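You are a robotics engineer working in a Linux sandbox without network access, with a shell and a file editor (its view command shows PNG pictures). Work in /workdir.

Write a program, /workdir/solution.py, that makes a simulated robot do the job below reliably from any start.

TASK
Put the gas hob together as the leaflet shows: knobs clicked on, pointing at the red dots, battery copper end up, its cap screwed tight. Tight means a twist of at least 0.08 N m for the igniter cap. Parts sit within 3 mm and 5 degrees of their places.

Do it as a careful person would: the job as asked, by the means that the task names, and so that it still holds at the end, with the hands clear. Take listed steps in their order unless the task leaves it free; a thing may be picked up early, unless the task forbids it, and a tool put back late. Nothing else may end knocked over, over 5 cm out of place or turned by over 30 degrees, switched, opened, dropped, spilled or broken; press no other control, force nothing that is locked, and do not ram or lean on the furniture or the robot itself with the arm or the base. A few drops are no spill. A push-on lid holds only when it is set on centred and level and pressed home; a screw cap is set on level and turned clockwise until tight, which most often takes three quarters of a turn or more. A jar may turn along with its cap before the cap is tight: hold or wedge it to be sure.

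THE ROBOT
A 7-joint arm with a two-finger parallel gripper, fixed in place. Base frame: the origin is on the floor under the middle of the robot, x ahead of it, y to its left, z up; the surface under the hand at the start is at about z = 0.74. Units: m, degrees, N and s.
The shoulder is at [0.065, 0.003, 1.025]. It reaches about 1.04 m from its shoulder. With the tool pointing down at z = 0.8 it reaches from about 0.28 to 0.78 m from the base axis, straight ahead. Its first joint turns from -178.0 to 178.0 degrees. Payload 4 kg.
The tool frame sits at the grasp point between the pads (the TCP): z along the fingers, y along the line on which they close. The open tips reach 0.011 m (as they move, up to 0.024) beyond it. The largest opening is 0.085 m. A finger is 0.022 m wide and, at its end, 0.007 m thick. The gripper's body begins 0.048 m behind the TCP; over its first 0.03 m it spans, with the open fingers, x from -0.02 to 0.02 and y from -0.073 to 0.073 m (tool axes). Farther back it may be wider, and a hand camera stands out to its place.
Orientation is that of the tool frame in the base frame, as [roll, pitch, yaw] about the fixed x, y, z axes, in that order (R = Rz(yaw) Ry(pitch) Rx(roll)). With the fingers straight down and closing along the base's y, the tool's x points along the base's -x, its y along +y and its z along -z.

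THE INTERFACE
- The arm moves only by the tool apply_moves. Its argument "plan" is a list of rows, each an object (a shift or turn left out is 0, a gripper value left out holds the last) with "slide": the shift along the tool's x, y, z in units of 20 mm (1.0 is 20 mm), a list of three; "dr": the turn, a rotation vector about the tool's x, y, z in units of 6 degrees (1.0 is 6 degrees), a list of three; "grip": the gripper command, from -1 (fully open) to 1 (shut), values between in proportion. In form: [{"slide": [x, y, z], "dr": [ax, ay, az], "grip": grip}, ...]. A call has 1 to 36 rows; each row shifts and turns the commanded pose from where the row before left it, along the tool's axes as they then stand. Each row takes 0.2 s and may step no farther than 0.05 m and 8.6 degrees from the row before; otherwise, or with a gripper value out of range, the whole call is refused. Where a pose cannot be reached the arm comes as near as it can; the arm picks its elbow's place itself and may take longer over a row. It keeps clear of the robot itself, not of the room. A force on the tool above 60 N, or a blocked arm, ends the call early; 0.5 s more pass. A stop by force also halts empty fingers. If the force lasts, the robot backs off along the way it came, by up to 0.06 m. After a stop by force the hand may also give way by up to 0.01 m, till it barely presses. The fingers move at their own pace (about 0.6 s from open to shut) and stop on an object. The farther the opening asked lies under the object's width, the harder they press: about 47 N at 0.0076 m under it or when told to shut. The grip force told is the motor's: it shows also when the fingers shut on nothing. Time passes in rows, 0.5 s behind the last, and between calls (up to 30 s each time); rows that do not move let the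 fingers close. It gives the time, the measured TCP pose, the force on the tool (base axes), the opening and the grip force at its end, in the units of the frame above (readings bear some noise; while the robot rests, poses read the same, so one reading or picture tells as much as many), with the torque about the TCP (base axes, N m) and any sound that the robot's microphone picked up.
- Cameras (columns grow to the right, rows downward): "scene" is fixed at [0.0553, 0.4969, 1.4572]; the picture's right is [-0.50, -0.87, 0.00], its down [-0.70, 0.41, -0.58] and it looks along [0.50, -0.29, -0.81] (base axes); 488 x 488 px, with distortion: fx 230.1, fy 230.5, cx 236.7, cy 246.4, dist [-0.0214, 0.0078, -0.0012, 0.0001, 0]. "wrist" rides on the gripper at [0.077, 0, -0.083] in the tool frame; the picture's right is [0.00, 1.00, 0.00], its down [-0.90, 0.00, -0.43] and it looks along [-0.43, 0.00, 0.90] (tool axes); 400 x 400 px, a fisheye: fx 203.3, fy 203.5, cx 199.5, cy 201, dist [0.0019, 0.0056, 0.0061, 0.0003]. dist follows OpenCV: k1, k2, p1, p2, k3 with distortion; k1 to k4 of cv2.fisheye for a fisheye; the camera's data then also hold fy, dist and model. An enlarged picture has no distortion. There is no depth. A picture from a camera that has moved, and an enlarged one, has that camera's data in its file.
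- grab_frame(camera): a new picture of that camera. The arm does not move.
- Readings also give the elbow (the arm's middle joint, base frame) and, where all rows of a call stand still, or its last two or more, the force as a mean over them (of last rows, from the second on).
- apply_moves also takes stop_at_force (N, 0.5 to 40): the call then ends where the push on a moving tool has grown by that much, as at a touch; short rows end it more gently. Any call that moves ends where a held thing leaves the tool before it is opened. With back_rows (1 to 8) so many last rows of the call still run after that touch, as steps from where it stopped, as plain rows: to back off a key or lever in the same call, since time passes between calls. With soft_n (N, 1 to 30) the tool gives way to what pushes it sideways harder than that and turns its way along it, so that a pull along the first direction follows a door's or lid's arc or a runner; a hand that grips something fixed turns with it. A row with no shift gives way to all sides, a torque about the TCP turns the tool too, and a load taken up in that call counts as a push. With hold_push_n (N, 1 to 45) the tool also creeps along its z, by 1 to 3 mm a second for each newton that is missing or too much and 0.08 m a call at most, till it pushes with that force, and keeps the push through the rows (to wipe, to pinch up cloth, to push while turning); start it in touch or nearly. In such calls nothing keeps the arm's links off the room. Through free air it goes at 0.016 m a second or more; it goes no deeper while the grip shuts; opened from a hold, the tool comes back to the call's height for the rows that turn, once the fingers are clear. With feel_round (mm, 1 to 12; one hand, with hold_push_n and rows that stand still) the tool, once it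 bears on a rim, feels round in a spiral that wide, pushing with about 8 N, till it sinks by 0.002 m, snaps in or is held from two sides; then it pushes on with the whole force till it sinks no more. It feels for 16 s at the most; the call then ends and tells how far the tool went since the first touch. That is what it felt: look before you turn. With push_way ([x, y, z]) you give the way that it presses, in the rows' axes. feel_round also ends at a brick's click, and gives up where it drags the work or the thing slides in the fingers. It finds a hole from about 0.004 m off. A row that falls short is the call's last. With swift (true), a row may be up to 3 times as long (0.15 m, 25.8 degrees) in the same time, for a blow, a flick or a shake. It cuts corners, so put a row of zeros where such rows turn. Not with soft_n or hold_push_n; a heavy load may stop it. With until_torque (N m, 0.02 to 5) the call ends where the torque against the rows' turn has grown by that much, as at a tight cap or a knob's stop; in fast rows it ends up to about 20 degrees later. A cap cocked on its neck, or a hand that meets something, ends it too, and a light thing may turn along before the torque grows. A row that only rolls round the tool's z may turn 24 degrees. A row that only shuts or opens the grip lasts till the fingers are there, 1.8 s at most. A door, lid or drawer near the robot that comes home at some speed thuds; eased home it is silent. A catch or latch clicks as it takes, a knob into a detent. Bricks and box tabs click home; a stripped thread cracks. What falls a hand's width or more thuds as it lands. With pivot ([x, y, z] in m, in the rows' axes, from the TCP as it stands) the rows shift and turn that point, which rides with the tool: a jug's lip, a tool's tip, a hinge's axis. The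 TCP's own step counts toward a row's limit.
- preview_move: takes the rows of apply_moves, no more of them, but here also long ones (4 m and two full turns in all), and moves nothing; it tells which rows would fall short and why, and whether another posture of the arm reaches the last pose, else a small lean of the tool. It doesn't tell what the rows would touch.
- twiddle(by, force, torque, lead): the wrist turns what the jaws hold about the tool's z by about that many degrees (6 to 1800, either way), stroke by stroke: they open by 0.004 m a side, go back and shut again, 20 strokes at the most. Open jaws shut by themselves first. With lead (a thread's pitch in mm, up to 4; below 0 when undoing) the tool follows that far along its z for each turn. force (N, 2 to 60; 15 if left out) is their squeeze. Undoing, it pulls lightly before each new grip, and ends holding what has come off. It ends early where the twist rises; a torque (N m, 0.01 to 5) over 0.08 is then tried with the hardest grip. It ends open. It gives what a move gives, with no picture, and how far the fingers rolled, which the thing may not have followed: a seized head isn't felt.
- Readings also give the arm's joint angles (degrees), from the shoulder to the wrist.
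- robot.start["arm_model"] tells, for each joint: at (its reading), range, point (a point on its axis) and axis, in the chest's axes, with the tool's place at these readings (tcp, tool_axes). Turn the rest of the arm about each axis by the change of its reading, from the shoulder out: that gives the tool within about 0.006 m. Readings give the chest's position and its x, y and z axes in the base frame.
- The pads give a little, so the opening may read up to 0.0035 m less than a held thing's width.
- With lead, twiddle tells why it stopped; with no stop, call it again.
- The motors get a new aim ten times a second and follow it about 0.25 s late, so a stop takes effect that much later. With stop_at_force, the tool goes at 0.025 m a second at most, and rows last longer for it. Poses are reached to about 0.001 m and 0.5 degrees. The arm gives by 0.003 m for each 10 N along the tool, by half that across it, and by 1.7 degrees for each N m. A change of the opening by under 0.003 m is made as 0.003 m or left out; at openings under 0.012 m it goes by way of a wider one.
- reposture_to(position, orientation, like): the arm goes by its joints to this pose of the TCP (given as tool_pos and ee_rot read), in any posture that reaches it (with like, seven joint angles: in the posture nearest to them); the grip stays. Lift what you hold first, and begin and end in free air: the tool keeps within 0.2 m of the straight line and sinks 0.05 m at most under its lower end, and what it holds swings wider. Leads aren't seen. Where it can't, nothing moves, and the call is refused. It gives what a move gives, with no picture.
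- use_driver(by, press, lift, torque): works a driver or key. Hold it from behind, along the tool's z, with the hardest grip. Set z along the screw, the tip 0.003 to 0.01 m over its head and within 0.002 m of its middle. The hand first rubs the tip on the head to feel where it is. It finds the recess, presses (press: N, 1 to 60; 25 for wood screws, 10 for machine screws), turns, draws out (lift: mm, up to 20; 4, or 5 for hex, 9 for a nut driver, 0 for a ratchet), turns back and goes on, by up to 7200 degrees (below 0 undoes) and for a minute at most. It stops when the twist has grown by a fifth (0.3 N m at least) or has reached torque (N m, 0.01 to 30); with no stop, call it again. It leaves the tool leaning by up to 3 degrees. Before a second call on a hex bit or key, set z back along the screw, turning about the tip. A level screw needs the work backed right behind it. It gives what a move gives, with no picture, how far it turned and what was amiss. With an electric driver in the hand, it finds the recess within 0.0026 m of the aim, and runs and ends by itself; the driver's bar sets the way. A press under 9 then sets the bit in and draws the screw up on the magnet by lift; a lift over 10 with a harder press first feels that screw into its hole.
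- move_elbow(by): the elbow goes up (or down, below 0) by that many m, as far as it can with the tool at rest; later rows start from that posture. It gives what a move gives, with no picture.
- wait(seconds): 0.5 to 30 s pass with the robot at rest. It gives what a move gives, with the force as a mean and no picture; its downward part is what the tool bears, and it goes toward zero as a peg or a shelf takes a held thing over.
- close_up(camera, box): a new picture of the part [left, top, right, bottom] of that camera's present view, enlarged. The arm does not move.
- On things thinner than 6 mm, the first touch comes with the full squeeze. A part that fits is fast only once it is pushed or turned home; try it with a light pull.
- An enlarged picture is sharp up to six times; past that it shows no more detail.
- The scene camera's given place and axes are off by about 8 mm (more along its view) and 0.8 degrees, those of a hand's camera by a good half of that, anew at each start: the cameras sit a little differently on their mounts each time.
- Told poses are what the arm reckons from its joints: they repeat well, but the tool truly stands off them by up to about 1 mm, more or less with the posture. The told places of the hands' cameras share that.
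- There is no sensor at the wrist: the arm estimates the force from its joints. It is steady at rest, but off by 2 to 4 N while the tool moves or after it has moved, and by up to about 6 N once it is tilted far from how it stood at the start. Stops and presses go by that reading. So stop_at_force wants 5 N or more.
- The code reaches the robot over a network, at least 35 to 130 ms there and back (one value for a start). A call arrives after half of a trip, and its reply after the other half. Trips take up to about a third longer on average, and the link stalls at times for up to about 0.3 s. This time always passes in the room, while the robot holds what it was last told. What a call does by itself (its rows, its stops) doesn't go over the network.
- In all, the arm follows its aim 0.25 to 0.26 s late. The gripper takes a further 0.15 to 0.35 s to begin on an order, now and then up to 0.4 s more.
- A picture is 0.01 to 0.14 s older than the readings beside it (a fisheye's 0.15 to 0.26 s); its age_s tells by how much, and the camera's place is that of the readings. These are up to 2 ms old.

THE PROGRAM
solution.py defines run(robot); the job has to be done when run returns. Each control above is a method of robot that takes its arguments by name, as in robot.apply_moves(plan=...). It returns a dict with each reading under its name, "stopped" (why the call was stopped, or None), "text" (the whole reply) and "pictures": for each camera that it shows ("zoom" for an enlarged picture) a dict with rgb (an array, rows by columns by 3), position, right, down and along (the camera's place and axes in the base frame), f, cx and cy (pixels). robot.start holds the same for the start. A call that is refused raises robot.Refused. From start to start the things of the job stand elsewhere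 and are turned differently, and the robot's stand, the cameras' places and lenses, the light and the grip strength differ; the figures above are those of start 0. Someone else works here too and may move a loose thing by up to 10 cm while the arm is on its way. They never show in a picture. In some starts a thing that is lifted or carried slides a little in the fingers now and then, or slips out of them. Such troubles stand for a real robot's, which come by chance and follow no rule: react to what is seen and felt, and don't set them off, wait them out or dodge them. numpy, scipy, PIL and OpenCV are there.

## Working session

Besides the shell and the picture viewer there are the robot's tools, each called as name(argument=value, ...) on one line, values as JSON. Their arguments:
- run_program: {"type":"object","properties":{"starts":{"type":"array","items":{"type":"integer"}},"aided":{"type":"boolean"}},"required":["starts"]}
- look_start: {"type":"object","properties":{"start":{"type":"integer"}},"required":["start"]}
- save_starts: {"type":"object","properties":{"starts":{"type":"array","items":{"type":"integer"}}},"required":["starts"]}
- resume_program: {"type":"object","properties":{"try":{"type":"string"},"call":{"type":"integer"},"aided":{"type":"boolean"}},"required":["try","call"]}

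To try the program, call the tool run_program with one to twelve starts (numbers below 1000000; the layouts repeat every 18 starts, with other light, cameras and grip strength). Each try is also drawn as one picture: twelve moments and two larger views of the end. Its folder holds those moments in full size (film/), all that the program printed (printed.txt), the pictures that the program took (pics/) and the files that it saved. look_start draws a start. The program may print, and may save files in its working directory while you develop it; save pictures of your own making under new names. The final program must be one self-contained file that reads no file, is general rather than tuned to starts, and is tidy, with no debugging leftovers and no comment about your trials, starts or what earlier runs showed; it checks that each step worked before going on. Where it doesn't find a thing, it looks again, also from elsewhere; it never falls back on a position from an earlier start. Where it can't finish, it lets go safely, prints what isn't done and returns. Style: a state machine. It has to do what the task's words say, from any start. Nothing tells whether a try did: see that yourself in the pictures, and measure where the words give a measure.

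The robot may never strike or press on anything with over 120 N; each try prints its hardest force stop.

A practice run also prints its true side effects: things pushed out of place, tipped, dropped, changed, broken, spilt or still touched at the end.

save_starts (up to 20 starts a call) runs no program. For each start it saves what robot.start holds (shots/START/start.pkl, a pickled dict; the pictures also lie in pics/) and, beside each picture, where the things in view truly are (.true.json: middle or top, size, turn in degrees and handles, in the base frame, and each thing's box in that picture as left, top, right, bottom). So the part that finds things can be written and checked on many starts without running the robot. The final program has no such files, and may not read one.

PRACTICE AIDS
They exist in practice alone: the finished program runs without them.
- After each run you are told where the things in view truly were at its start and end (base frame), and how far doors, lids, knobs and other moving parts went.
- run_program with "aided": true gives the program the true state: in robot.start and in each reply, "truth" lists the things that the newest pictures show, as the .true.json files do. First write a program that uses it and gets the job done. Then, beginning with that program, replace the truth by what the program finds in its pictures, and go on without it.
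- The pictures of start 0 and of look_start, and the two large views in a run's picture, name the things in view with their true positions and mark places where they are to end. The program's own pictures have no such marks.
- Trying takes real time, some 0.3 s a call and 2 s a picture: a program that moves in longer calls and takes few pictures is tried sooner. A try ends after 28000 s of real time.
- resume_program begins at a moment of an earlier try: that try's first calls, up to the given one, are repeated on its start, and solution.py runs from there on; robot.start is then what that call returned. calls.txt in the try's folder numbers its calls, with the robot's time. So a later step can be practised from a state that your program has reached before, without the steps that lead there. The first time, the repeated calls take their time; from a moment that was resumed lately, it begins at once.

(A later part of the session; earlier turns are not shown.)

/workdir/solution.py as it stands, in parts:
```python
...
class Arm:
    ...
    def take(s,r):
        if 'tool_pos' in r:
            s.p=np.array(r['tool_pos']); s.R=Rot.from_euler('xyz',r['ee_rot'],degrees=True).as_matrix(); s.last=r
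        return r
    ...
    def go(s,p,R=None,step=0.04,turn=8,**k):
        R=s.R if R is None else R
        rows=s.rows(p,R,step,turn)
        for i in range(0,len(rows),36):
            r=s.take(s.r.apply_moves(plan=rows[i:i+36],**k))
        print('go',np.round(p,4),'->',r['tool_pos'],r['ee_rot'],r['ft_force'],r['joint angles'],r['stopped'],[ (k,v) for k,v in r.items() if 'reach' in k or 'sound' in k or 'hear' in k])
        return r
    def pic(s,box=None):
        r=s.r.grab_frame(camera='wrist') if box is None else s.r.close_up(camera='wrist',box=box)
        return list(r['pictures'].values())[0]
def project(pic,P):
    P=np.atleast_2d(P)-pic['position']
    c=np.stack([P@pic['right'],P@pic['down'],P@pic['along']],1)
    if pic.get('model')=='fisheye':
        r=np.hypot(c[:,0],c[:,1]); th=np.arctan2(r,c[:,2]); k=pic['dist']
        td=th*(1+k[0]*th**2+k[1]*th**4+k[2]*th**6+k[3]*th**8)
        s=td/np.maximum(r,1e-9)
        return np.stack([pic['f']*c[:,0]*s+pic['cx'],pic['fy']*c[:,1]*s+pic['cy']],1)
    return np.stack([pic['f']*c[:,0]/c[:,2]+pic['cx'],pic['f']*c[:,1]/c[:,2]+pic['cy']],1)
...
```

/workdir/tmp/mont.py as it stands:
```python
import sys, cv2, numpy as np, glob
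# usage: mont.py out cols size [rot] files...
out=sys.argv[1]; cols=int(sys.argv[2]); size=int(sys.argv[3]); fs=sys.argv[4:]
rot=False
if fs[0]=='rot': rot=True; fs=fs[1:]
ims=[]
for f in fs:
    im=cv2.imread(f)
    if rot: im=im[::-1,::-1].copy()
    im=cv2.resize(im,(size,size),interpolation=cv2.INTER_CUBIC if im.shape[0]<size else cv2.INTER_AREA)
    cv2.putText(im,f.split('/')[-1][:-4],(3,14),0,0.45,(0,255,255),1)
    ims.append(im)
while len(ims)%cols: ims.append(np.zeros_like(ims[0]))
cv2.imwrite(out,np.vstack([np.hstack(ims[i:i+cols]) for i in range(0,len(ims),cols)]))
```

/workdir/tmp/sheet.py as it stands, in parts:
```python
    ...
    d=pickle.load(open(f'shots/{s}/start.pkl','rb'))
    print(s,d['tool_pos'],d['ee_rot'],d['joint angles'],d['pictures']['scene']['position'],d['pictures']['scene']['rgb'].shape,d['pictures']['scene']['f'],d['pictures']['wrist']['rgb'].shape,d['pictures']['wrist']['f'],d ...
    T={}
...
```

View /workdir/tmp/m.png

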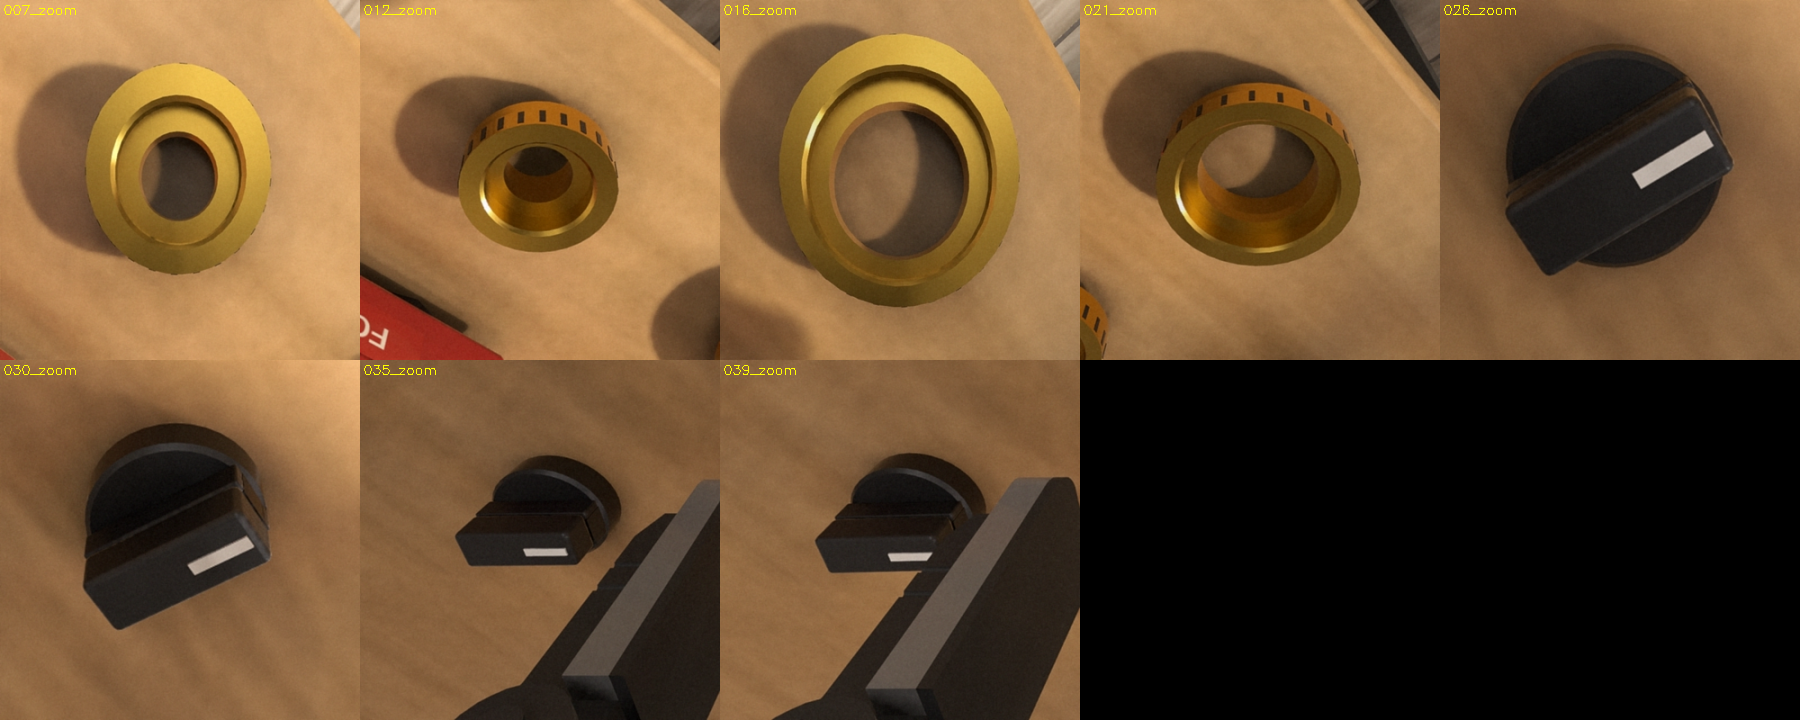

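View /workdir/tmp/m2.png

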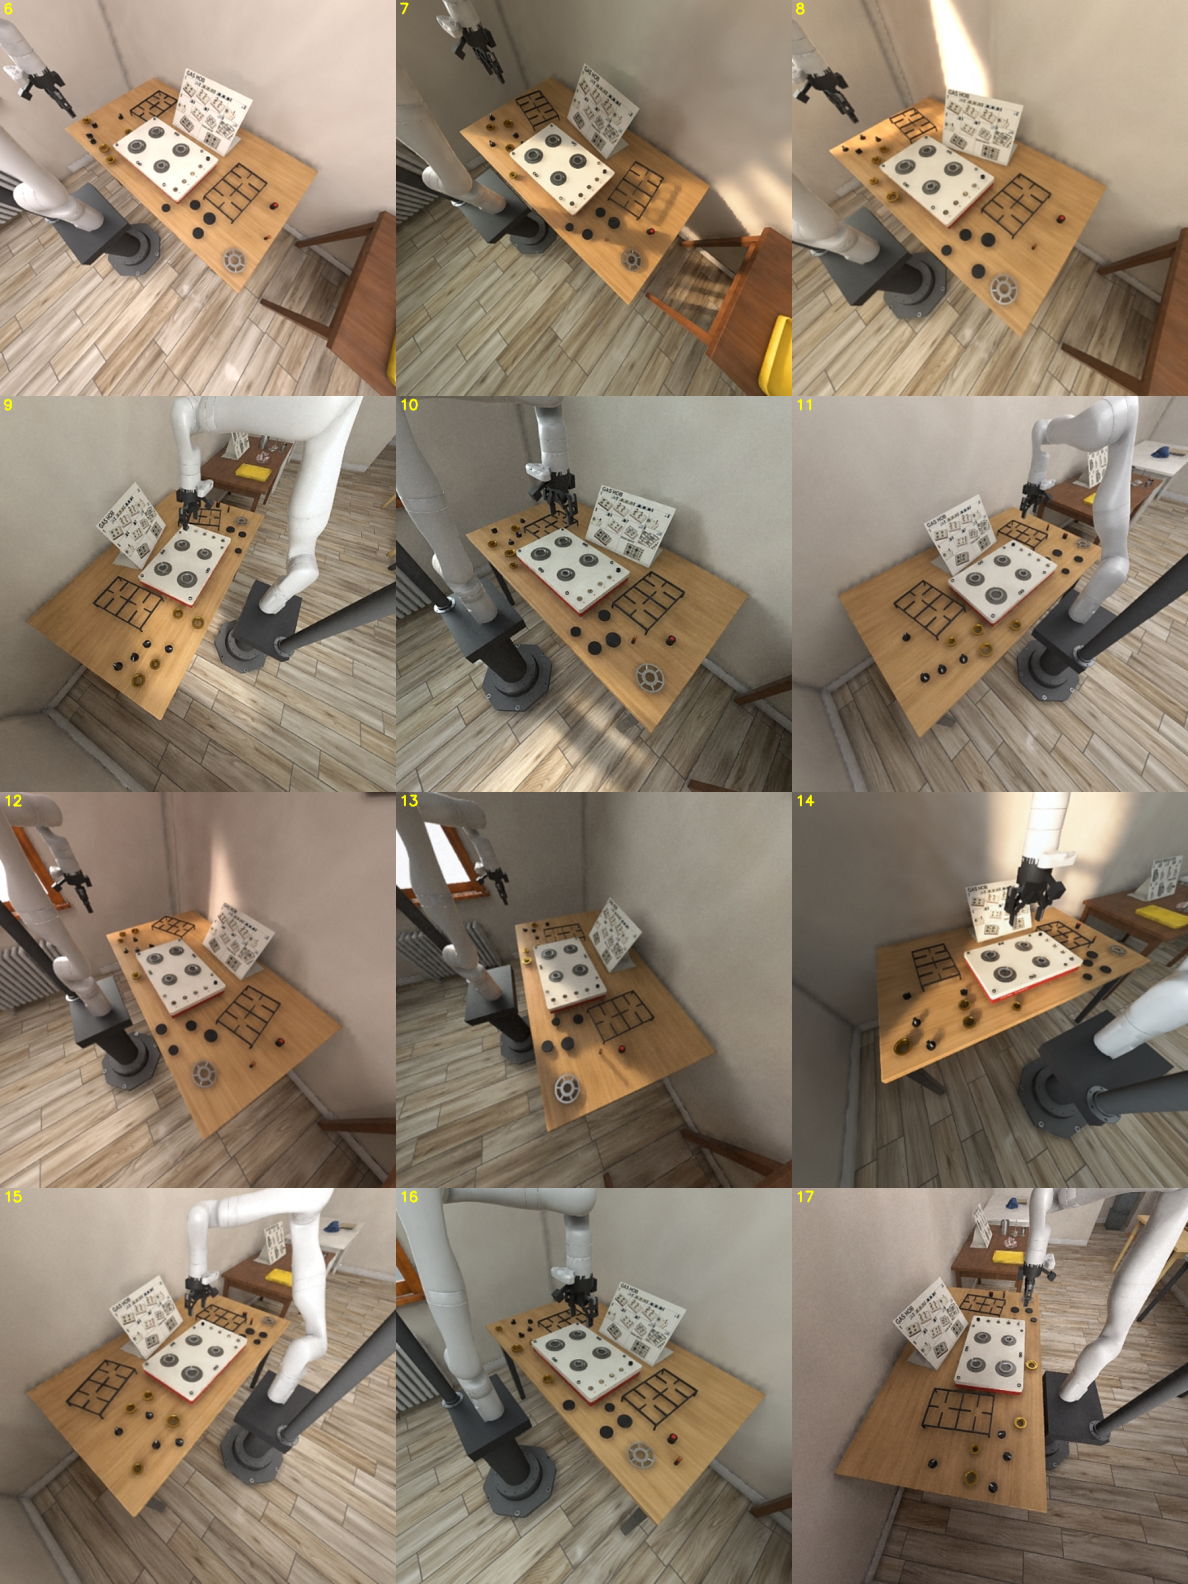

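```bash
cd /workdir; cat > tmp/lib1.py <<'E'
import numpy as np, cv2, pickle
from scipy.spatial.transform import Rotation as Rot
np.set_printoptions(precision=4,suppress=True,linewidth=150)
SH=np.array([0.06,0,1.025]); L1,L2,L3=0.4208,0.3143,0.3095
def rz(a): return Rot.from_euler('z',a,degrees=True).as_matrix()
def ry(a): return Rot.from_euler('y',a,degrees=True).as_matrix()
def att(h,lean=0): return rz(h)@np.diag([1.,-1,-1])@ry(lean)
def bearing(p): return np.degrees(np.arctan2(p[1],p[0]-0.06))
def ik(p,R):
    w=np.array(p)-L3*R[:,2]-SH; r=np.hypot(w[0],w[1]); D=np.linalg.norm(w)
    c=(D*D-L1*L1-L2*L2)/(2*L1*L2)
    if abs(c)>1: return None
    q4=np.arccos(c); q2=np.arctan2(r,w[2])-np.arctan2(L2*np.sin(q4),L1+L2*c); q1=np.degrees(np.arctan2(w[1],w[0]))
    M=(rz(q1)@ry(np.degrees(q2+q4))).T@R@rz(180)
    a,b,c=Rot.from_matrix(M).as_euler('ZYZ',degrees=True)
    return np.array([q1,np.degrees(q2),0,np.degrees(q4),-a,b,-c])
class Arm:
    def __init__(s,robot):
        s.r=robot; s.take(robot.start); s.grip=-1; s.log=[]
    def take(s,r):
        if 'tool_pos' in r:
            s.p=np.array(r['tool_pos']); s.R=Rot.from_euler('xyz',r['ee_rot'],degrees=True).as_matrix(); s.last=r
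        return r
    def rows(s,p,R,step=0.04,turn=8,p0=None,R0=None):
        p0=s.p if p0 is None else p0; R0=s.R if R0 is None else R0
        rv=Rot.from_matrix(R0.T@R).as_rotvec(degrees=True); d=np.array(p)-p0
        n=int(max(1,np.ceil(np.linalg.norm(d)/step),np.ceil(np.linalg.norm(rv)/turn)))
        out=[]
        for i in range(n):
            Ri=R0@Rot.from_rotvec(rv*i/n,degrees=True).as_matrix()
            out.append({'slide':(Ri.T@d/n/0.02).tolist(),'dr':(rv/n/6).tolist(),'grip':s.grip})
        return out
    def show(s,tag,r):
        print(tag,r['time_s'],r['tool_pos'],r['ee_rot'],r['ft_force'],r['gripper_width'],r['grasp_force'],r['joint angles'],r['stopped'] or '',[ (k,v) for k,v in r.items() if k not in ('time_s','tool_pos','ee_rot','ft_force','moment','gripper_width','grasp_force','joint angles','stopped','text','elbow','chest position','chest axes','truth','pictures')] or '')
    def go(s,p,R=None,step=0.04,turn=8,settle=2,**k):
        R=s.R if R is None else R
        rows=s.rows(p,R,step,turn)+[{'grip':s.grip}]*settle
        for i in range(0,len(rows),36):
            r=s.take(s.r.apply_moves(plan=rows[i:i+36],**k))
        s.show(f'go {np.round(p,4)}',r)
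        return r
    def post(s,p,R):
        r=s.take(s.r.reposture_to(position=list(map(float,p)),orientation=Rot.from_matrix(R).as_euler('xyz',degrees=True).tolist(),like=ik(p,R).tolist()))
        s.show('post',r)
    def pic(s,box=None):
        r=s.r.grab_frame(camera='wrist') if box is None else s.r.close_up(camera='wrist',box=box)
        return list(r['pictures'].values())[0]
    def cam(s):
        d=dict(s.r.start['pictures']['wrist']); a=np.radians(25.6)
        d['position']=s.p+s.R@[0.077,0,-0.083]; d['right']=s.R[:,1]; d['down']=s.R@[-np.cos(a),0,-np.sin(a)]; d['along']=s.R@[-np.sin(a),0,np.cos(a)]
        return d
    def zoom(s,P,rad):
        P=np.array(P); uv=project(s.cam(),[P+rad*np.array([np.cos(t),np.sin(t),0]) for t in np.arange(0,6.28,0.4)])
        lo=uv.min(0); hi=uv.max(0); c=(lo+hi)/2; h=max((hi-lo).max()/2,33)
        return s.pic([int(v) for v in np.clip([*(c-h),*(c+h)],0,400)])
def project(pic,P):
    P=np.atleast_2d(P)-pic['position']
    c=np.stack([P@pic['right'],P@pic['down'],P@pic['along']],1)
    if pic.get('model')=='fisheye':
        r=np.hypot(c[:,0],c[:,1]); th=np.arctan2(r,c[:,2]); k=pic['dist']
        td=th*(1+k[0]*th**2+k[1]*th**4+k[2]*th**6+k[3]*th**8)
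        s=td/np.maximum(r,1e-9)
        return np.stack([pic['f']*c[:,0]*s+pic['cx'],pic['fy']*c[:,1]*s+pic['cy']],1)
    return np.stack([pic['f']*c[:,0]/c[:,2]+pic['cx'],pic['f']*c[:,1]/c[:,2]+pic['cy']],1)
E
cat tmp/lib1.py > solution.py; cat >> solution.py <<'E'
def run(robot):
    a=Arm(robot)
    a.post([0.45,0,1.08],att(0))
    a.go([0.35,-0.3,0.95],att(-45),settle=0)
    for i in range(2): a.show('wait',a.take(robot.wait(seconds=0.5)))
    for i in range(2): a.show('zero',a.take(robot.apply_moves(plan=[{}])))
    for P,rad in (([0.407,-0.358,0.747],0.04),([0.39,-0.442,0.765],0.035),([0.484,-0.545,0.746],0.06),([0.56,-0.47,0.755],0.035)):
        b=bearing(P); u=rz(b)[:,0]
        for off,h,lean,hd in ((-0.045,0.09,0,0),(0.0,0.1,0,0),(0.0,0.06,-0,90)):
            R=att(b+hd,lean)
            a.go(np.array(P)+R[:,0]*off+[0,0,h],R)
            a.zoom(P,rad)
    P=[0.611,-0.332,0.78]
    a.go([0.55,-0.33,0.98],att(0)); a.pic(); a.zoom(P,0.05); a.zoom([0.75,-0.42,0.77],0.05)
    # side view of cap, battery and igniter cap from low
    a.go([0.33,-0.52,0.93],att(-150,0))
    a.go([0.30,-0.55,0.83],att(-130,-20)); a.pic()
    a.zoom([0.39,-0.442,0.765],0.04); a.zoom([0.327,-0.368,0.747],0.04)
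    r=robot.grab_frame(camera='scene')
    a.go([0.33,-0.52,0.93],att(-100,0))
    a.go([0.45,-0.2,1.0],att(0,0))
    a.go([0.30,0.3,1.0],att(0,0))
    uv=project(dict(robot.start['pictures']['scene'],model=None),[0.33,0.3,1.08])[0]
    for hd in (30,-30,120):
        a.go([0.30,0.3,1.0],att(hd,0))
        robot.close_up(camera='scene',box=[int(uv[0]-70),int(uv[1]-70),int(uv[0]+70),int(uv[1]+70)])
E
```

```text
(no output)
```

run_program(starts=[0])

```text
start 0: the program ran to its end; ended at 73 s after 49 calls; force stops 0; side effects: none; picture: runs/007_start0/film.png
truly, at the start (base frame, m): large burner crown middle [0.282, 0.378, 0.749], turned 8.0 degrees; large burner cap middle [0.407, -0.358, 0.747], turned -2.0 degrees; medium burner crown middle [0.375, 0.481, 0.749], turned 31.0 degrees; medium burner cap middle [0.371, -0.261, 0.747], turned 2.0 degrees; small burner crown middle [0.281, 0.263, 0.749], turned -128.0 degrees; small burner cap middle [0.287, -0.296, 0.747], turned -7.0 degrees; medium burner crown middle [0.388, 0.379, 0.749], turned -96.0 degrees; medium burner cap middle [0.327, -0.368, 0.747], turned -99.0 degrees; pan grate middle [0.611, 0.427, 0.761], turned -92.0 degrees; pan grate middle [0.611, -0.332, 0.761], turned -87.0 degrees; coffee pot trivet middle [0.484, -0.545, 0.746], turned -70.0 degrees; igniter battery middle [0.39, -0.442, 0.765], turned 93.0 degrees; hob knob middle [0.275, 0.599, 0.751], turned -63.0 degrees; hob knob middle [0.354, 0.626, 0.751], turned -180.0 degrees; hob knob middle [0.537, 0.69, 0.751], turned -9.0 degrees; hob knob middle [0.599, 0.582, 0.751], turned 147.0 degrees
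truly, at the end (base frame, m): large burner crown middle [0.282, 0.378, 0.749], turned 8.0 degrees; large burner cap middle [0.407, -0.358, 0.747], turned -2.0 degrees; medium burner crown middle [0.375, 0.481, 0.749], turned 31.0 degrees; medium burner cap middle [0.371, -0.261, 0.747], turned 2.0 degrees; small burner crown middle [0.281, 0.263, 0.749], turned -128.0 degrees; small burner cap middle [0.287, -0.296, 0.747], turned -7.0 degrees; medium burner crown middle [0.388, 0.379, 0.749], turned -96.0 degrees; medium burner cap middle [0.327, -0.368, 0.747], turned -99.0 degrees; pan grate middle [0.611, 0.427, 0.761], turned -92.0 degrees; pan grate middle [0.611, -0.332, 0.761], turned -87.0 degrees; coffee pot trivet middle [0.484, -0.545, 0.746], turned -70.0 degrees; igniter battery middle [0.39, -0.442, 0.765], turned 93.0 degrees; hob knob middle [0.275, 0.599, 0.751], turned -63.0 degrees; hob knob middle [0.354, 0.626, 0.751], turned -180.0 degrees; hob knob middle [0.537, 0.69, 0.751], turned -9.0 degrees; hob knob middle [0.599, 0.582, 0.751], turned 147.0 degrees
's z of", [190.0, -180.0])]
go [ 0.56  -0.47   0.815] 45.4 [0.5594, -0.4708, 0.8148] [179.8, -0.1, 47.1] [1.4, 1.5, 0.7] 0.0851 0.1 [-42.5, 64.8, 3.3, 39.7, -3.1, 75.4, 91.7]  [('mean force', [1.56, 1.42, 0.64]), ("joints allow a turn about the tool's z of", [280.0, -90.0])]
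go [ 0.55 -0.33  0.98] 47.5 [0.5506, -0.3296, 0.9811] [-180.0, 0.0, -0.1] [2.7, -0.6, -1.5] 0.0851 0.0 [-28.3, 41.8, 12.8, 57.3, -8.6, 81.7, 39.1]  [('mean force', [2.75, 0.15, -1.02]), ("joints allow a turn about the tool's z of", [240.0, -150.0])]
go [ 0.33 -0.52  0.93] 52.5 [0.3307, -0.5205, 0.9294] [179.9, 0.2, -149.7] [4.5, 0.8, -0.1] 0.0851 0.0 [-41.4, 48.4, 47.2, 65.5, -34.0, 79.5, -65.5]  [('mean force', [4.2, 0.67, -0.03]), ("joints allow a turn about the tool's z of", [120.0, -280.0])]
go [ 0.3  -0.55  0.83] 54.2 [0.299, -0.5501, 0.8303] [-180.0, 20.0, -130.2] [1.8, -0.7, -1.3] 0.0851 0.1 [-63.0, 61.4, 32.0, 53.5, -42.2, 87.2, -38.2]  [('mean force', [2.2, -1.16, -1.71]), ("joints allow a turn about the tool's z of", [140.0, -250.0])]
go [ 0.33 -0.52  0.93] 56.4 [0.3307, -0.5196, 0.93] [179.8, -0.1, -100.0] [0.2, -0.3, -0.6] 0.0851 0.1 [-45.0, 45.9, 37.4, 65.6, -26.4, 76.6, -20.4]  [('mean force', [0.54, -0.5, -0.17]), ("joints allow a turn about the tool's z of", [170.0, -240.0])]
go [ 0.45 -0.2   1.  ] 59.9 [0.4496, -0.2006, 0.9994] [-179.9, -0.1, 0.0] [1.5, 0.5, -1.3] 0.0851 0.2 [-18.3, 20.0, 12.9, 91.1, -4.8, 69.4, 32.1]  [('mean force', [1.79, 0.75, -1.47]), ("joints allow a turn about the tool's z of", [260.0, -210.0])]
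go [0.3 0.3 1. ] 63.7 [0.2998, 0.3016, 0.9978] [179.9, 0.0, 0.1] [3.3, 1.2, -0.7] 0.0851 0.2 [37.6, 14.5, -17.3, 99.8, 4.8, 66.5, -56.3]  [('mean force', [3.37, 1.72, -0.68]), ("joints allow a turn about the tool's z of", [130.0, -290.0])]
go [0.3 0.3 1. ] 65.4 [0.3003, 0.2994, 0.9998] [179.8, 0.1, 29.9] [2.3, -0.2, -0.7] 0.0851 0.0 [33.5, 14.7, -22.3, 99.6, 6.2, 67.0, -27.7]  [('mean force', [2.19, -0.16, -0.79]), ("joints allow a turn about the tool's z of", [160.0, -260.0])]
go [0.3 0.3 1. ] 68.1 [0.3002, 0.3, 1.0007] [180.0, 0.1, -30.2] [2.2, -1.5, -1.1] 0.0851 0.1 [41.2, 13.7, -12.2, 99.9, 3.0, 66.7, -84.5]  [('mean force', [2.23, -1.59, -0.95]), ("joints allow a turn about the tool's z of", [100.0, -320.0])]
go [0.3 0.3 1. ] 72.9 [0.2999, 0.3005, 1.0006] [179.8, 0.1, 120.2] [3.0, -0.4, -0.7] 0.0851 0.0 [22.5, 16.7, -37.1, 99.4, 11.0, 67.4, 57.4]  [('mean force', [2.89, -0.29, -0.69]), ("joints allow a turn about the tool's z of", [250.0, -170.0])]
```

```bash
cd /workdir; cat runs/007_start0/printed.txt | cut -c1-220; python3 tmp/mont.py tmp/m.png 5 360 $(ls runs/007_start0/pics/*.png | grep -v 000_)
```

```text
post 8.0 [0.4502, 0.0003, 1.0797] [-179.7, 0.0, 0.0] [1.6, -0.3, -2.5] 0.0851 0.1 [0.0, 10.9, 0.4, 88.0, -0.3, 81.1, 0.5]  
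go [ 0.35 -0.3   0.95] 10.5 [0.3497, -0.3013, 0.9519] [179.9, 0.1, -45.0] [2.0, 0.8, 0.0] 0.0851 0.0 [-31.0, 20.7, 20.6, 100.4, -8.1, 60.4, 9.4]  [("joints allow a turn about the tool's z of", [240.0, -240.0])]
wait 11.5 [0.3496, -0.3014, 0.952] [179.8, 0.0, -44.9] [1.9, 0.9, 0.1] 0.0851 0.1 [-31.0, 20.7, 20.6, 100.4, -8.1, 60.3, 9.5]  [('mean force', [1.95, 0.9, 0.12])]
wait 12.6 [0.3497, -0.3014, 0.952] [179.8, 0.0, -44.9] [1.9, 0.9, 0.1] 0.0851 0.0 [-31.0, 20.7, 20.6, 100.4, -8.1, 60.3, 9.5]  [('mean force', [1.96, 0.89, 0.13])]
zero 13.3 [0.3496, -0.3014, 0.952] [179.8, 0.0, -44.9] [2.0, 0.9, 0.1] 0.0851 0.0 [-31.0, 20.7, 20.6, 100.4, -8.1, 60.3, 9.5]  [('mean force', [1.96, 0.9, 0.11]), ("joints allow a turn about the tool's z of", [240.0, -24
zero 14.1 [0.3496, -0.3014, 0.952] [179.8, 0.0, -44.9] [1.9, 0.9, 0.0] 0.0851 0.1 [-31.0, 20.7, 20.6, 100.4, -8.1, 60.3, 9.5]  [('mean force', [1.96, 0.91, 0.07]), ("joints allow a turn about the tool's z of", [240.0, -2
go [ 0.3757 -0.3257  0.837 ] 15.8 [0.376, -0.326, 0.8369] [180.0, -0.3, -45.9] [2.9, 0.5, 1.3] 0.0851 0.1 [-34.3, 34.5, 17.5, 102.8, -14.0, 44.5, 12.9]  [('mean force', [2.95, 0.18, 0.68]), ("joints allow a turn about th
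go [ 0.407 -0.358  0.847] 17.2 [0.4064, -0.3575, 0.8468] [179.8, 0.2, -45.9] [2.0, -0.1, -1.5] 0.0851 0.0 [-34.8, 38.3, 17.8, 92.6, -13.8, 51.4, 11.7]  [('mean force', [2.15, -0.31, -1.53]), ("joints allow a turn about t
go [ 0.407 -0.358  0.807] 20.6 [0.4075, -0.3585, 0.8071] [-179.9, 0.0, 43.7] [2.7, -1.7, 0.8] 0.0851 0.1 [-50.6, 41.9, -7.3, 93.6, 6.9, 45.0, 84.0]  [('mean force', [2.55, -1.67, 0.86]), ("joints allow a turn about the t
go [ 0.3631 -0.4059  0.855 ] 24.3 [0.3631, -0.4058, 0.8556] [-179.8, -0.4, -52.9] [2.3, -0.5, -1.3] 0.0851 0.1 [-42.1, 38.1, 18.4, 90.9, -14.4, 52.9, 12.6]  [('mean force', [2.18, -0.55, -1.32]), ("joints allow a turn ab
go [ 0.39  -0.442  0.865] 25.7 [0.3897, -0.4421, 0.8646] [180.0, 0.1, -53.3] [1.1, 1.6, -0.2] 0.0851 0.0 [-43.0, 42.8, 18.7, 79.4, -14.5, 60.2, 10.9]  [('mean force', [1.47, 1.33, 0.09]), ("joints allow a turn about the 
go [ 0.39  -0.442  0.825] 29.1 [0.3907, -0.442, 0.825] [-180.0, 0.1, 36.7] [2.6, -0.1, -0.4] 0.0851 0.0 [-56.2, 45.5, -5.3, 81.0, 4.8, 53.7, 86.4]  [('mean force', [2.56, -0.21, -0.4]), ("joints allow a turn about the to
go [ 0.4564 -0.5095  0.836 ] 32.5 [0.4555, -0.5097, 0.8354] [-179.7, 0.1, -52.0] [1.9, 0.4, 0.5] 0.0851 0.0 [-45.5, 57.1, 17.7, 54.5, -16.0, 70.6, 8.8]  [('mean force', [2.33, 0.26, 0.42]), ("joints allow a turn about th
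go [ 0.484 -0.545  0.846] 33.9 [0.4842, -0.545, 0.8459] [180.0, -0.1, -52.3] [2.4, -0.9, -1.0] 0.0851 0.1 [-47.5, 64.6, 18.0, 35.3, -16.3, 81.4, 5.6]  [('mean force', [2.62, -0.75, -0.31]), ("joints allow a turn about th
go [ 0.484 -0.545  0.806] 37.3 [0.4845, -0.5448, 0.8062] [179.9, 0.0, 37.9] [1.8, -0.4, -1.1] 0.0851 0.0 [-51.5, 66.3, 2.4, 38.0, -2.2, 75.7, 90.9]  [('mean force', [1.83, -0.35, -1.14]), ("joints allow a turn about the 
go [ 0.5272 -0.4392  0.845 ] 40.5 [0.5265, -0.4397, 0.8455] [-179.9, 0.4, -43.4] [1.3, 0.1, -0.1] 0.0851 0.0 [-35.6, 56.3, 19.7, 54.7, -17.2, 71.9, 9.2]  [('mean force', [1.34, 0.28, 0.01]), ("joints allow a turn about t
go [ 0.56  -0.47   0.855] 41.9 [0.5607, -0.4691, 0.8548] [179.7, -0.2, -43.3] [0.6, 0.5, -0.5] 0.0851 0.1 [-37.7, 63.3, 19.8, 36.9, -17.5, 81.5, 6.2]  [('mean force', [0.71, 0.56, -0.35]), ("joints allow a turn about the
go [ 0.56  -0.47   0.815] 45.4 [0.5594, -0.4708, 0.8148] [179.8, -0.1, 47.1] [1.4, 1.5, 0.7] 0.0851 0.1 [-42.5, 64.8, 3.3, 39.7, -3.1, 75.4, 91.7]  [('mean force', [1.56, 1.42, 0.64]), ("joints allow a turn about the too
go [ 0.55 -0.33  0.98] 47.5 [0.5506, -0.3296, 0.9811] [-180.0, 0.0, -0.1] [2.7, -0.6, -1.5] 0.0851 0.0 [-28.3, 41.8, 12.8, 57.3, -8.6, 81.7, 39.1]  [('mean force', [2.75, 0.15, -1.02]), ("joints allow a turn about the to
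go [ 0.33 -0.52  0.93] 52.5 [0.3307, -0.5205, 0.9294] [179.9, 0.2, -149.7] [4.5, 0.8, -0.1] 0.0851 0.0 [-41.4, 48.4, 47.2, 65.5, -34.0, 79.5, -65.5]  [('mean force', [4.2, 0.67, -0.03]), ("joints allow a turn about the t
go [ 0.3  -0.55  0.83] 54.2 [0.299, -0.5501, 0.8303] [-180.0, 20.0, -130.2] [1.8, -0.7, -1.3] 0.0851 0.1 [-63.0, 61.4, 32.0, 53.5, -42.2, 87.2, -38.2]  [('mean force', [2.2, -1.16, -1.71]), ("joints allow a turn about th
go [ 0.33 -0.52  0.93] 56.4 [0.3307, -0.5196, 0.93] [179.8, -0.1, -100.0] [0.2, -0.3, -0.6] 0.0851 0.1 [-45.0, 45.9, 37.4, 65.6, -26.4, 76.6, -20.4]  [('mean force', [0.54, -0.5, -0.17]), ("joints allow a turn about the 
go [ 0.45 -0.2   1.  ] 59.9 [0.4496, -0.2006, 0.9994] [-179.9, -0.1, 0.0] [1.5, 0.5, -1.3] 0.0851 0.2 [-18.3, 20.0, 12.9, 91.1, -4.8, 69.4, 32.1]  [('mean force', [1.79, 0.75, -1.47]), ("joints allow a turn about the too
go [0.3 0.3 1. ] 63.7 [0.2998, 0.3016, 0.9978] [179.9, 0.0, 0.1] [3.3, 1.2, -0.7] 0.0851 0.2 [37.6, 14.5, -17.3, 99.8, 4.8, 66.5, -56.3]  [('mean force', [3.37, 1.72, -0.68]), ("joints allow a turn about the tool's z of"
go [0.3 0.3 1. ] 65.4 [0.3003, 0.2994, 0.9998] [179.8, 0.1, 29.9] [2.3, -0.2, -0.7] 0.0851 0.0 [33.5, 14.7, -22.3, 99.6, 6.2, 67.0, -27.7]  [('mean force', [2.19, -0.16, -0.79]), ("joints allow a turn about the tool's z 
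go [0.3 0.3 1. ] 68.1 [0.3002, 0.3, 1.0007] [180.0, 0.1, -30.2] [2.2, -1.5, -1.1] 0.0851 0.1 [41.2, 13.7, -12.2, 99.9, 3.0, 66.7, -84.5]  [('mean force', [2.23, -1.59, -0.95]), ("joints allow a turn about the tool's z of
go [0.3 0.3 1. ] 72.9 [0.2999, 0.3005, 1.0006] [179.8, 0.1, 120.2] [3.0, -0.4, -0.7] 0.0851 0.0 [22.5, 16.7, -37.1, 99.4, 11.0, 67.4, 57.4]  [('mean force', [2.89, -0.29, -0.69]), ("joints allow a turn about the tool's z
```

View /workdir/tmp/m.png

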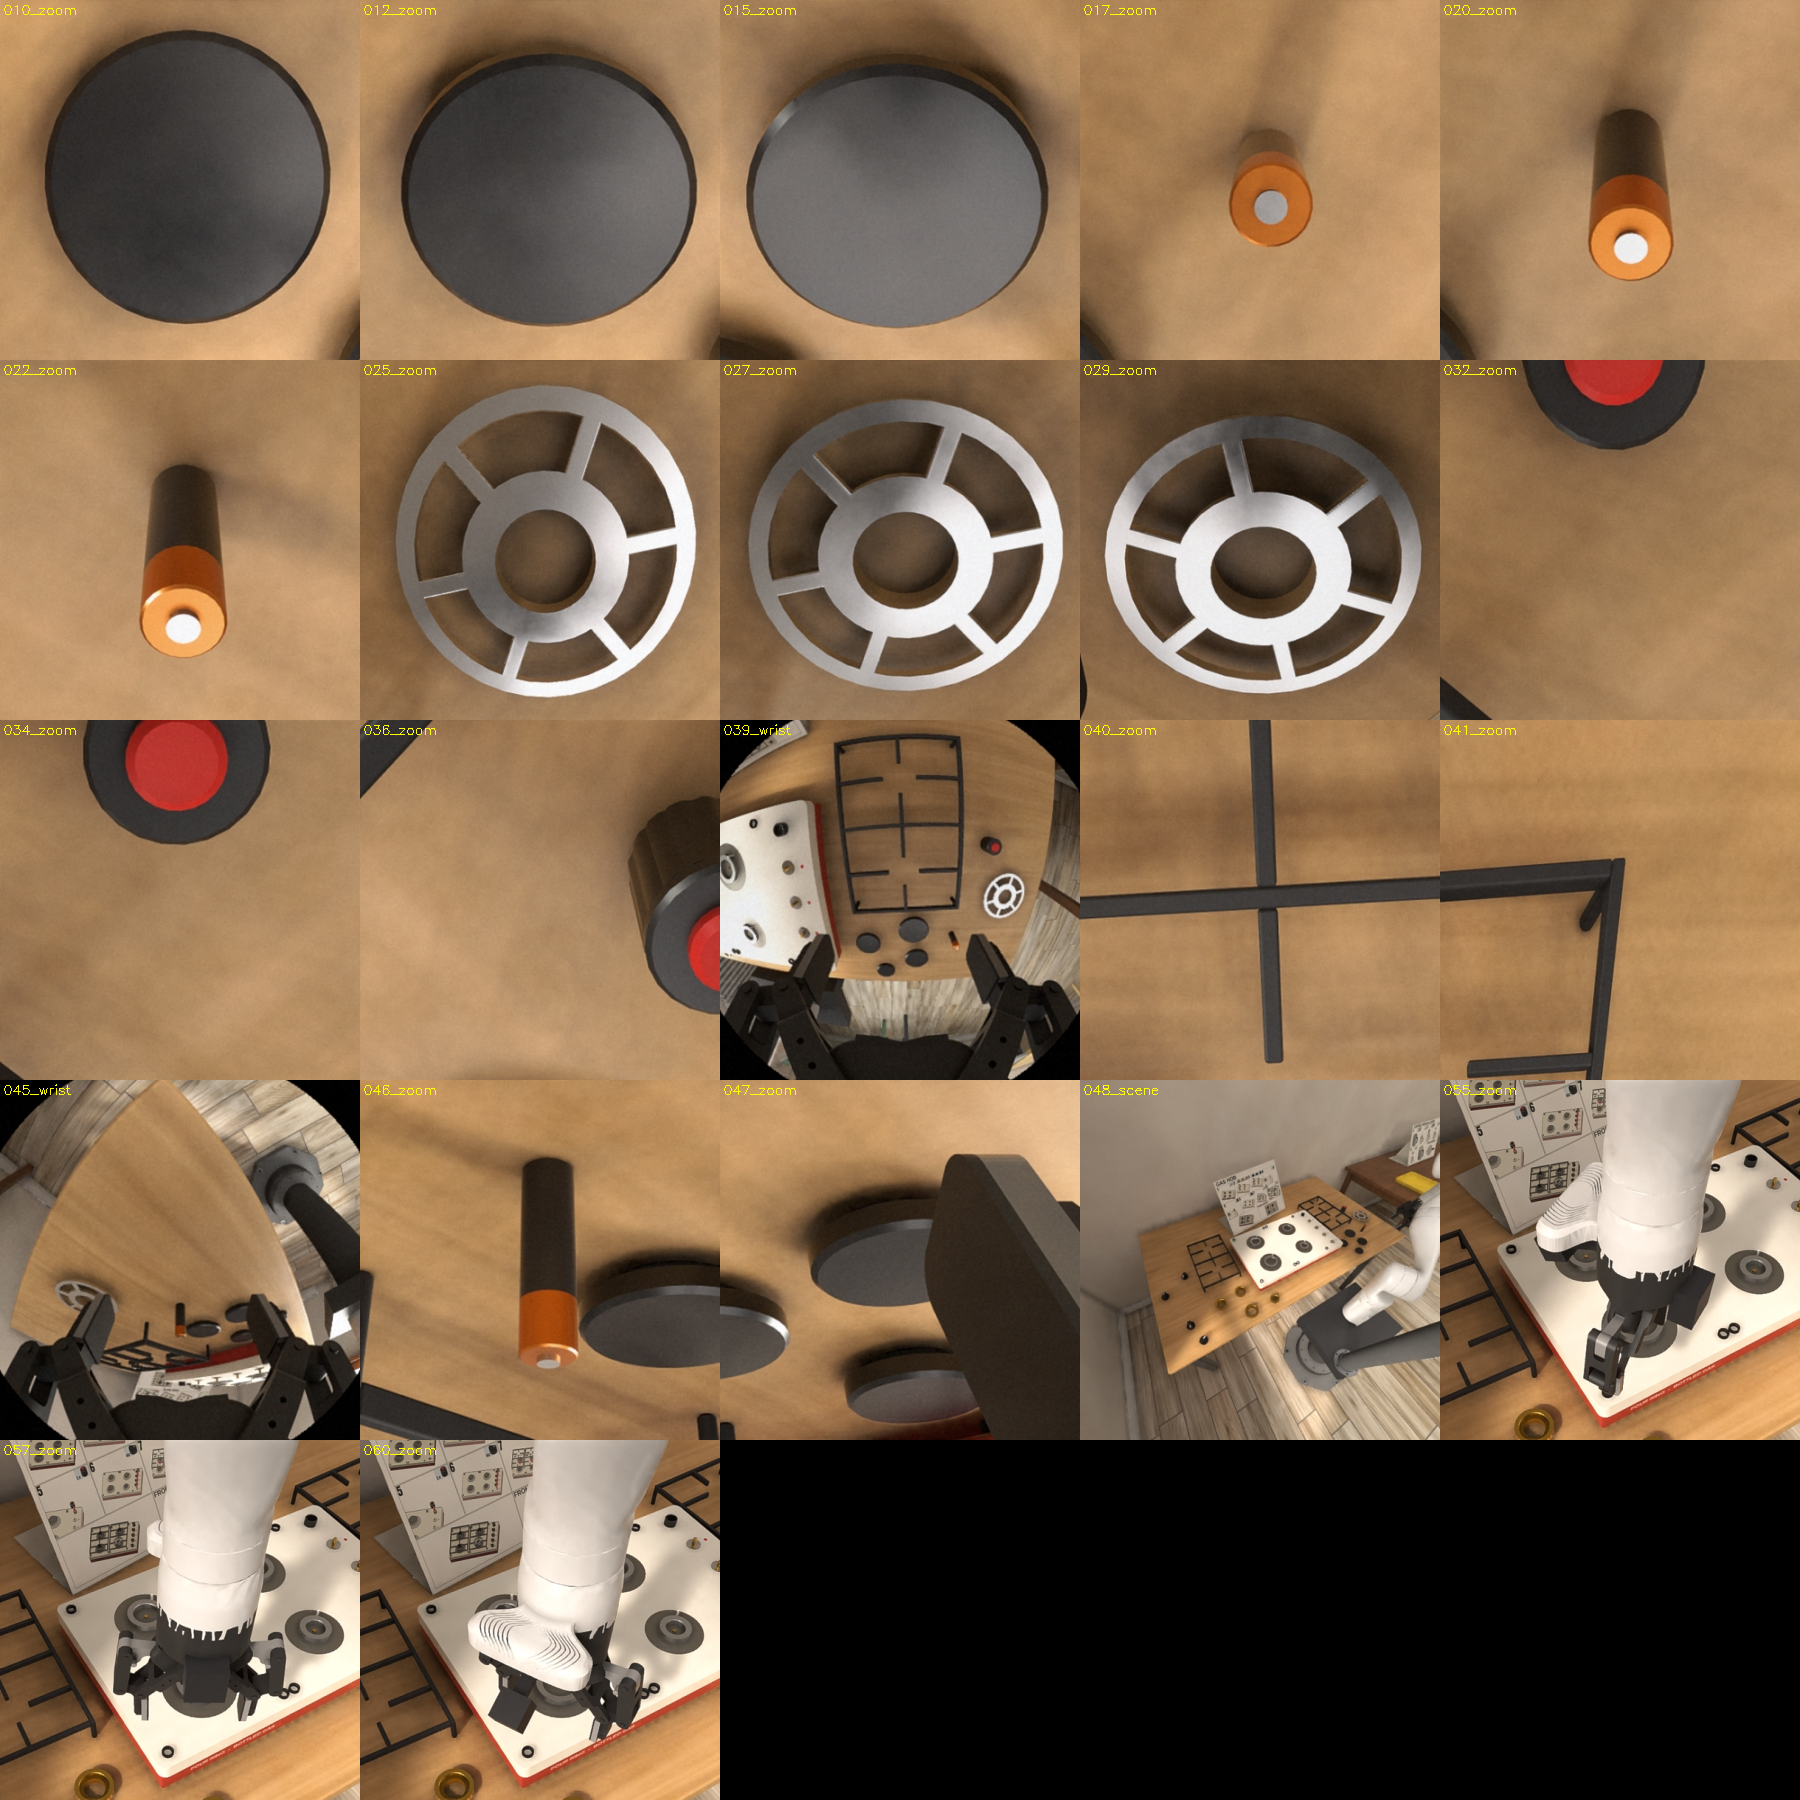

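```bash
cd /workdir
cat tmp/lib1.py > solution.py; cat >> solution.py <<'E'
def run(robot):
    a=Arm(robot)
    import builtins
    out=open('log.txt','w')
    def show(tag,r): print(tag,r['time_s'],r['tool_pos'],r['ee_rot'],r['ft_force'],r['gripper_width'],file=out)
    a.show=show
    a.post([0.45,0,1.08],att(0))
    a.go([0.45,-0.1,0.9],att(0),settle=0)
    for d in ([1,0,0],[-1,0,0],[0,1,0],[0,-1,0],[0,0,1],[0,0,-1]):
        for i in range(4):
            show(f'rel {d}',a.take(robot.apply_moves(plan=[{'slide':[v*0.025 for v in d]}])))
    for k in range(3):
        P=np.array([0.4+0.1*k,0.15-0.15*k,0.9])
        a.go(P,att(0),settle=0)
        for i in range(3): a.go(P,att(0),settle=0)
        a.go(P-[0,0,0.03],att(0),step=0.003,settle=0)
        a.go(P,att(0),step=0.01,settle=0)
        a.go(P-[0,0,0.03],att(0),step=0.01,settle=0,stop_at_force=8)
    for g in (-0.5,0,0.5,0.8,0.9,1,-1):
        a.grip=g; show(f'grip {g}',a.take(robot.apply_moves(plan=[{'grip':g}])))
        a.pic()
    # calibration views
    for p,h,l in (([0.42,0.03,1.05],0,0),([0.45,0.0,1.0],90,0),([0.45,0.0,1.0],-90,0),([0.45,-0.1,0.9],-90,0),([0.45,-0.1,0.9],0,20),([0.45,-0.12,0.9],90,0),([0.45,-0.1,0.92],150,0),([0.45,0.15,0.92],90,-15),([0.40,0.15,0.92],0,0),([0.5,0.1,0.92],-100,15)):
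        a.go(p,att(h,l)); a.pic()
        for b in ([40,20,200,180],[200,20,360,180],[120,140,280,300]): a.pic(b)
    out.close()
E
```

```text
(no output)
```

run_program(starts=[0])

```text
start 0: the program ran to its end; ended at 104 s after 111 calls; force stops 0; side effects: none; picture: runs/008_start0/film.png
truly, at the start (base frame, m): large burner crown middle [0.282, 0.378, 0.749], turned 8.0 degrees; large burner cap middle [0.407, -0.358, 0.747], turned -2.0 degrees; medium burner crown middle [0.375, 0.481, 0.749], turned 31.0 degrees; medium burner cap middle [0.371, -0.261, 0.747], turned 2.0 degrees; small burner crown middle [0.281, 0.263, 0.749], turned -128.0 degrees; small burner cap middle [0.287, -0.296, 0.747], turned -7.0 degrees; medium burner crown middle [0.388, 0.379, 0.749], turned -96.0 degrees; medium burner cap middle [0.327, -0.368, 0.747], turned -99.0 degrees; pan grate middle [0.611, 0.427, 0.761], turned -92.0 degrees; pan grate middle [0.611, -0.332, 0.761], turned -87.0 degrees; coffee pot trivet middle [0.484, -0.545, 0.746], turned -70.0 degrees; igniter battery middle [0.39, -0.442, 0.765], turned 93.0 degrees; hob knob middle [0.275, 0.599, 0.751], turned -63.0 degrees; hob knob middle [0.354, 0.626, 0.751], turned -180.0 degrees; hob knob middle [0.537, 0.69, 0.751], turned -9.0 degrees; hob knob middle [0.599, 0.582, 0.751], turned 147.0 degrees
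truly, at the end (base frame, m): large burner crown middle [0.282, 0.378, 0.749], turned 8.0 degrees; large burner cap middle [0.407, -0.358, 0.747], turned -2.0 degrees; medium burner crown middle [0.375, 0.481, 0.749], turned 31.0 degrees; medium burner cap middle [0.371, -0.261, 0.747], turned 2.0 degrees; small burner crown middle [0.281, 0.263, 0.749], turned -128.0 degrees; small burner cap middle [0.287, -0.296, 0.747], turned -7.0 degrees; medium burner crown middle [0.388, 0.379, 0.749], turned -96.0 degrees; medium burner cap middle [0.327, -0.368, 0.747], turned -99.0 degrees; pan grate middle [0.611, 0.427, 0.761], turned -92.0 degrees; pan grate middle [0.611, -0.332, 0.761], turned -87.0 degrees; coffee pot trivet middle [0.484, -0.545, 0.746], turned -70.0 degrees; hob knob middle [0.275, 0.599, 0.751], turned -63.0 degrees; hob knob middle [0.354, 0.626, 0.751], turned -180.0 degrees; hob knob middle [0.537, 0.69, 0.751], turned -9.0 degrees; hob knob middle [0.599, 0.582, 0.751], turned 147.0 degrees; igniter cap middle [0.585, -0.49, 0.757], turned 52.0 degrees
```

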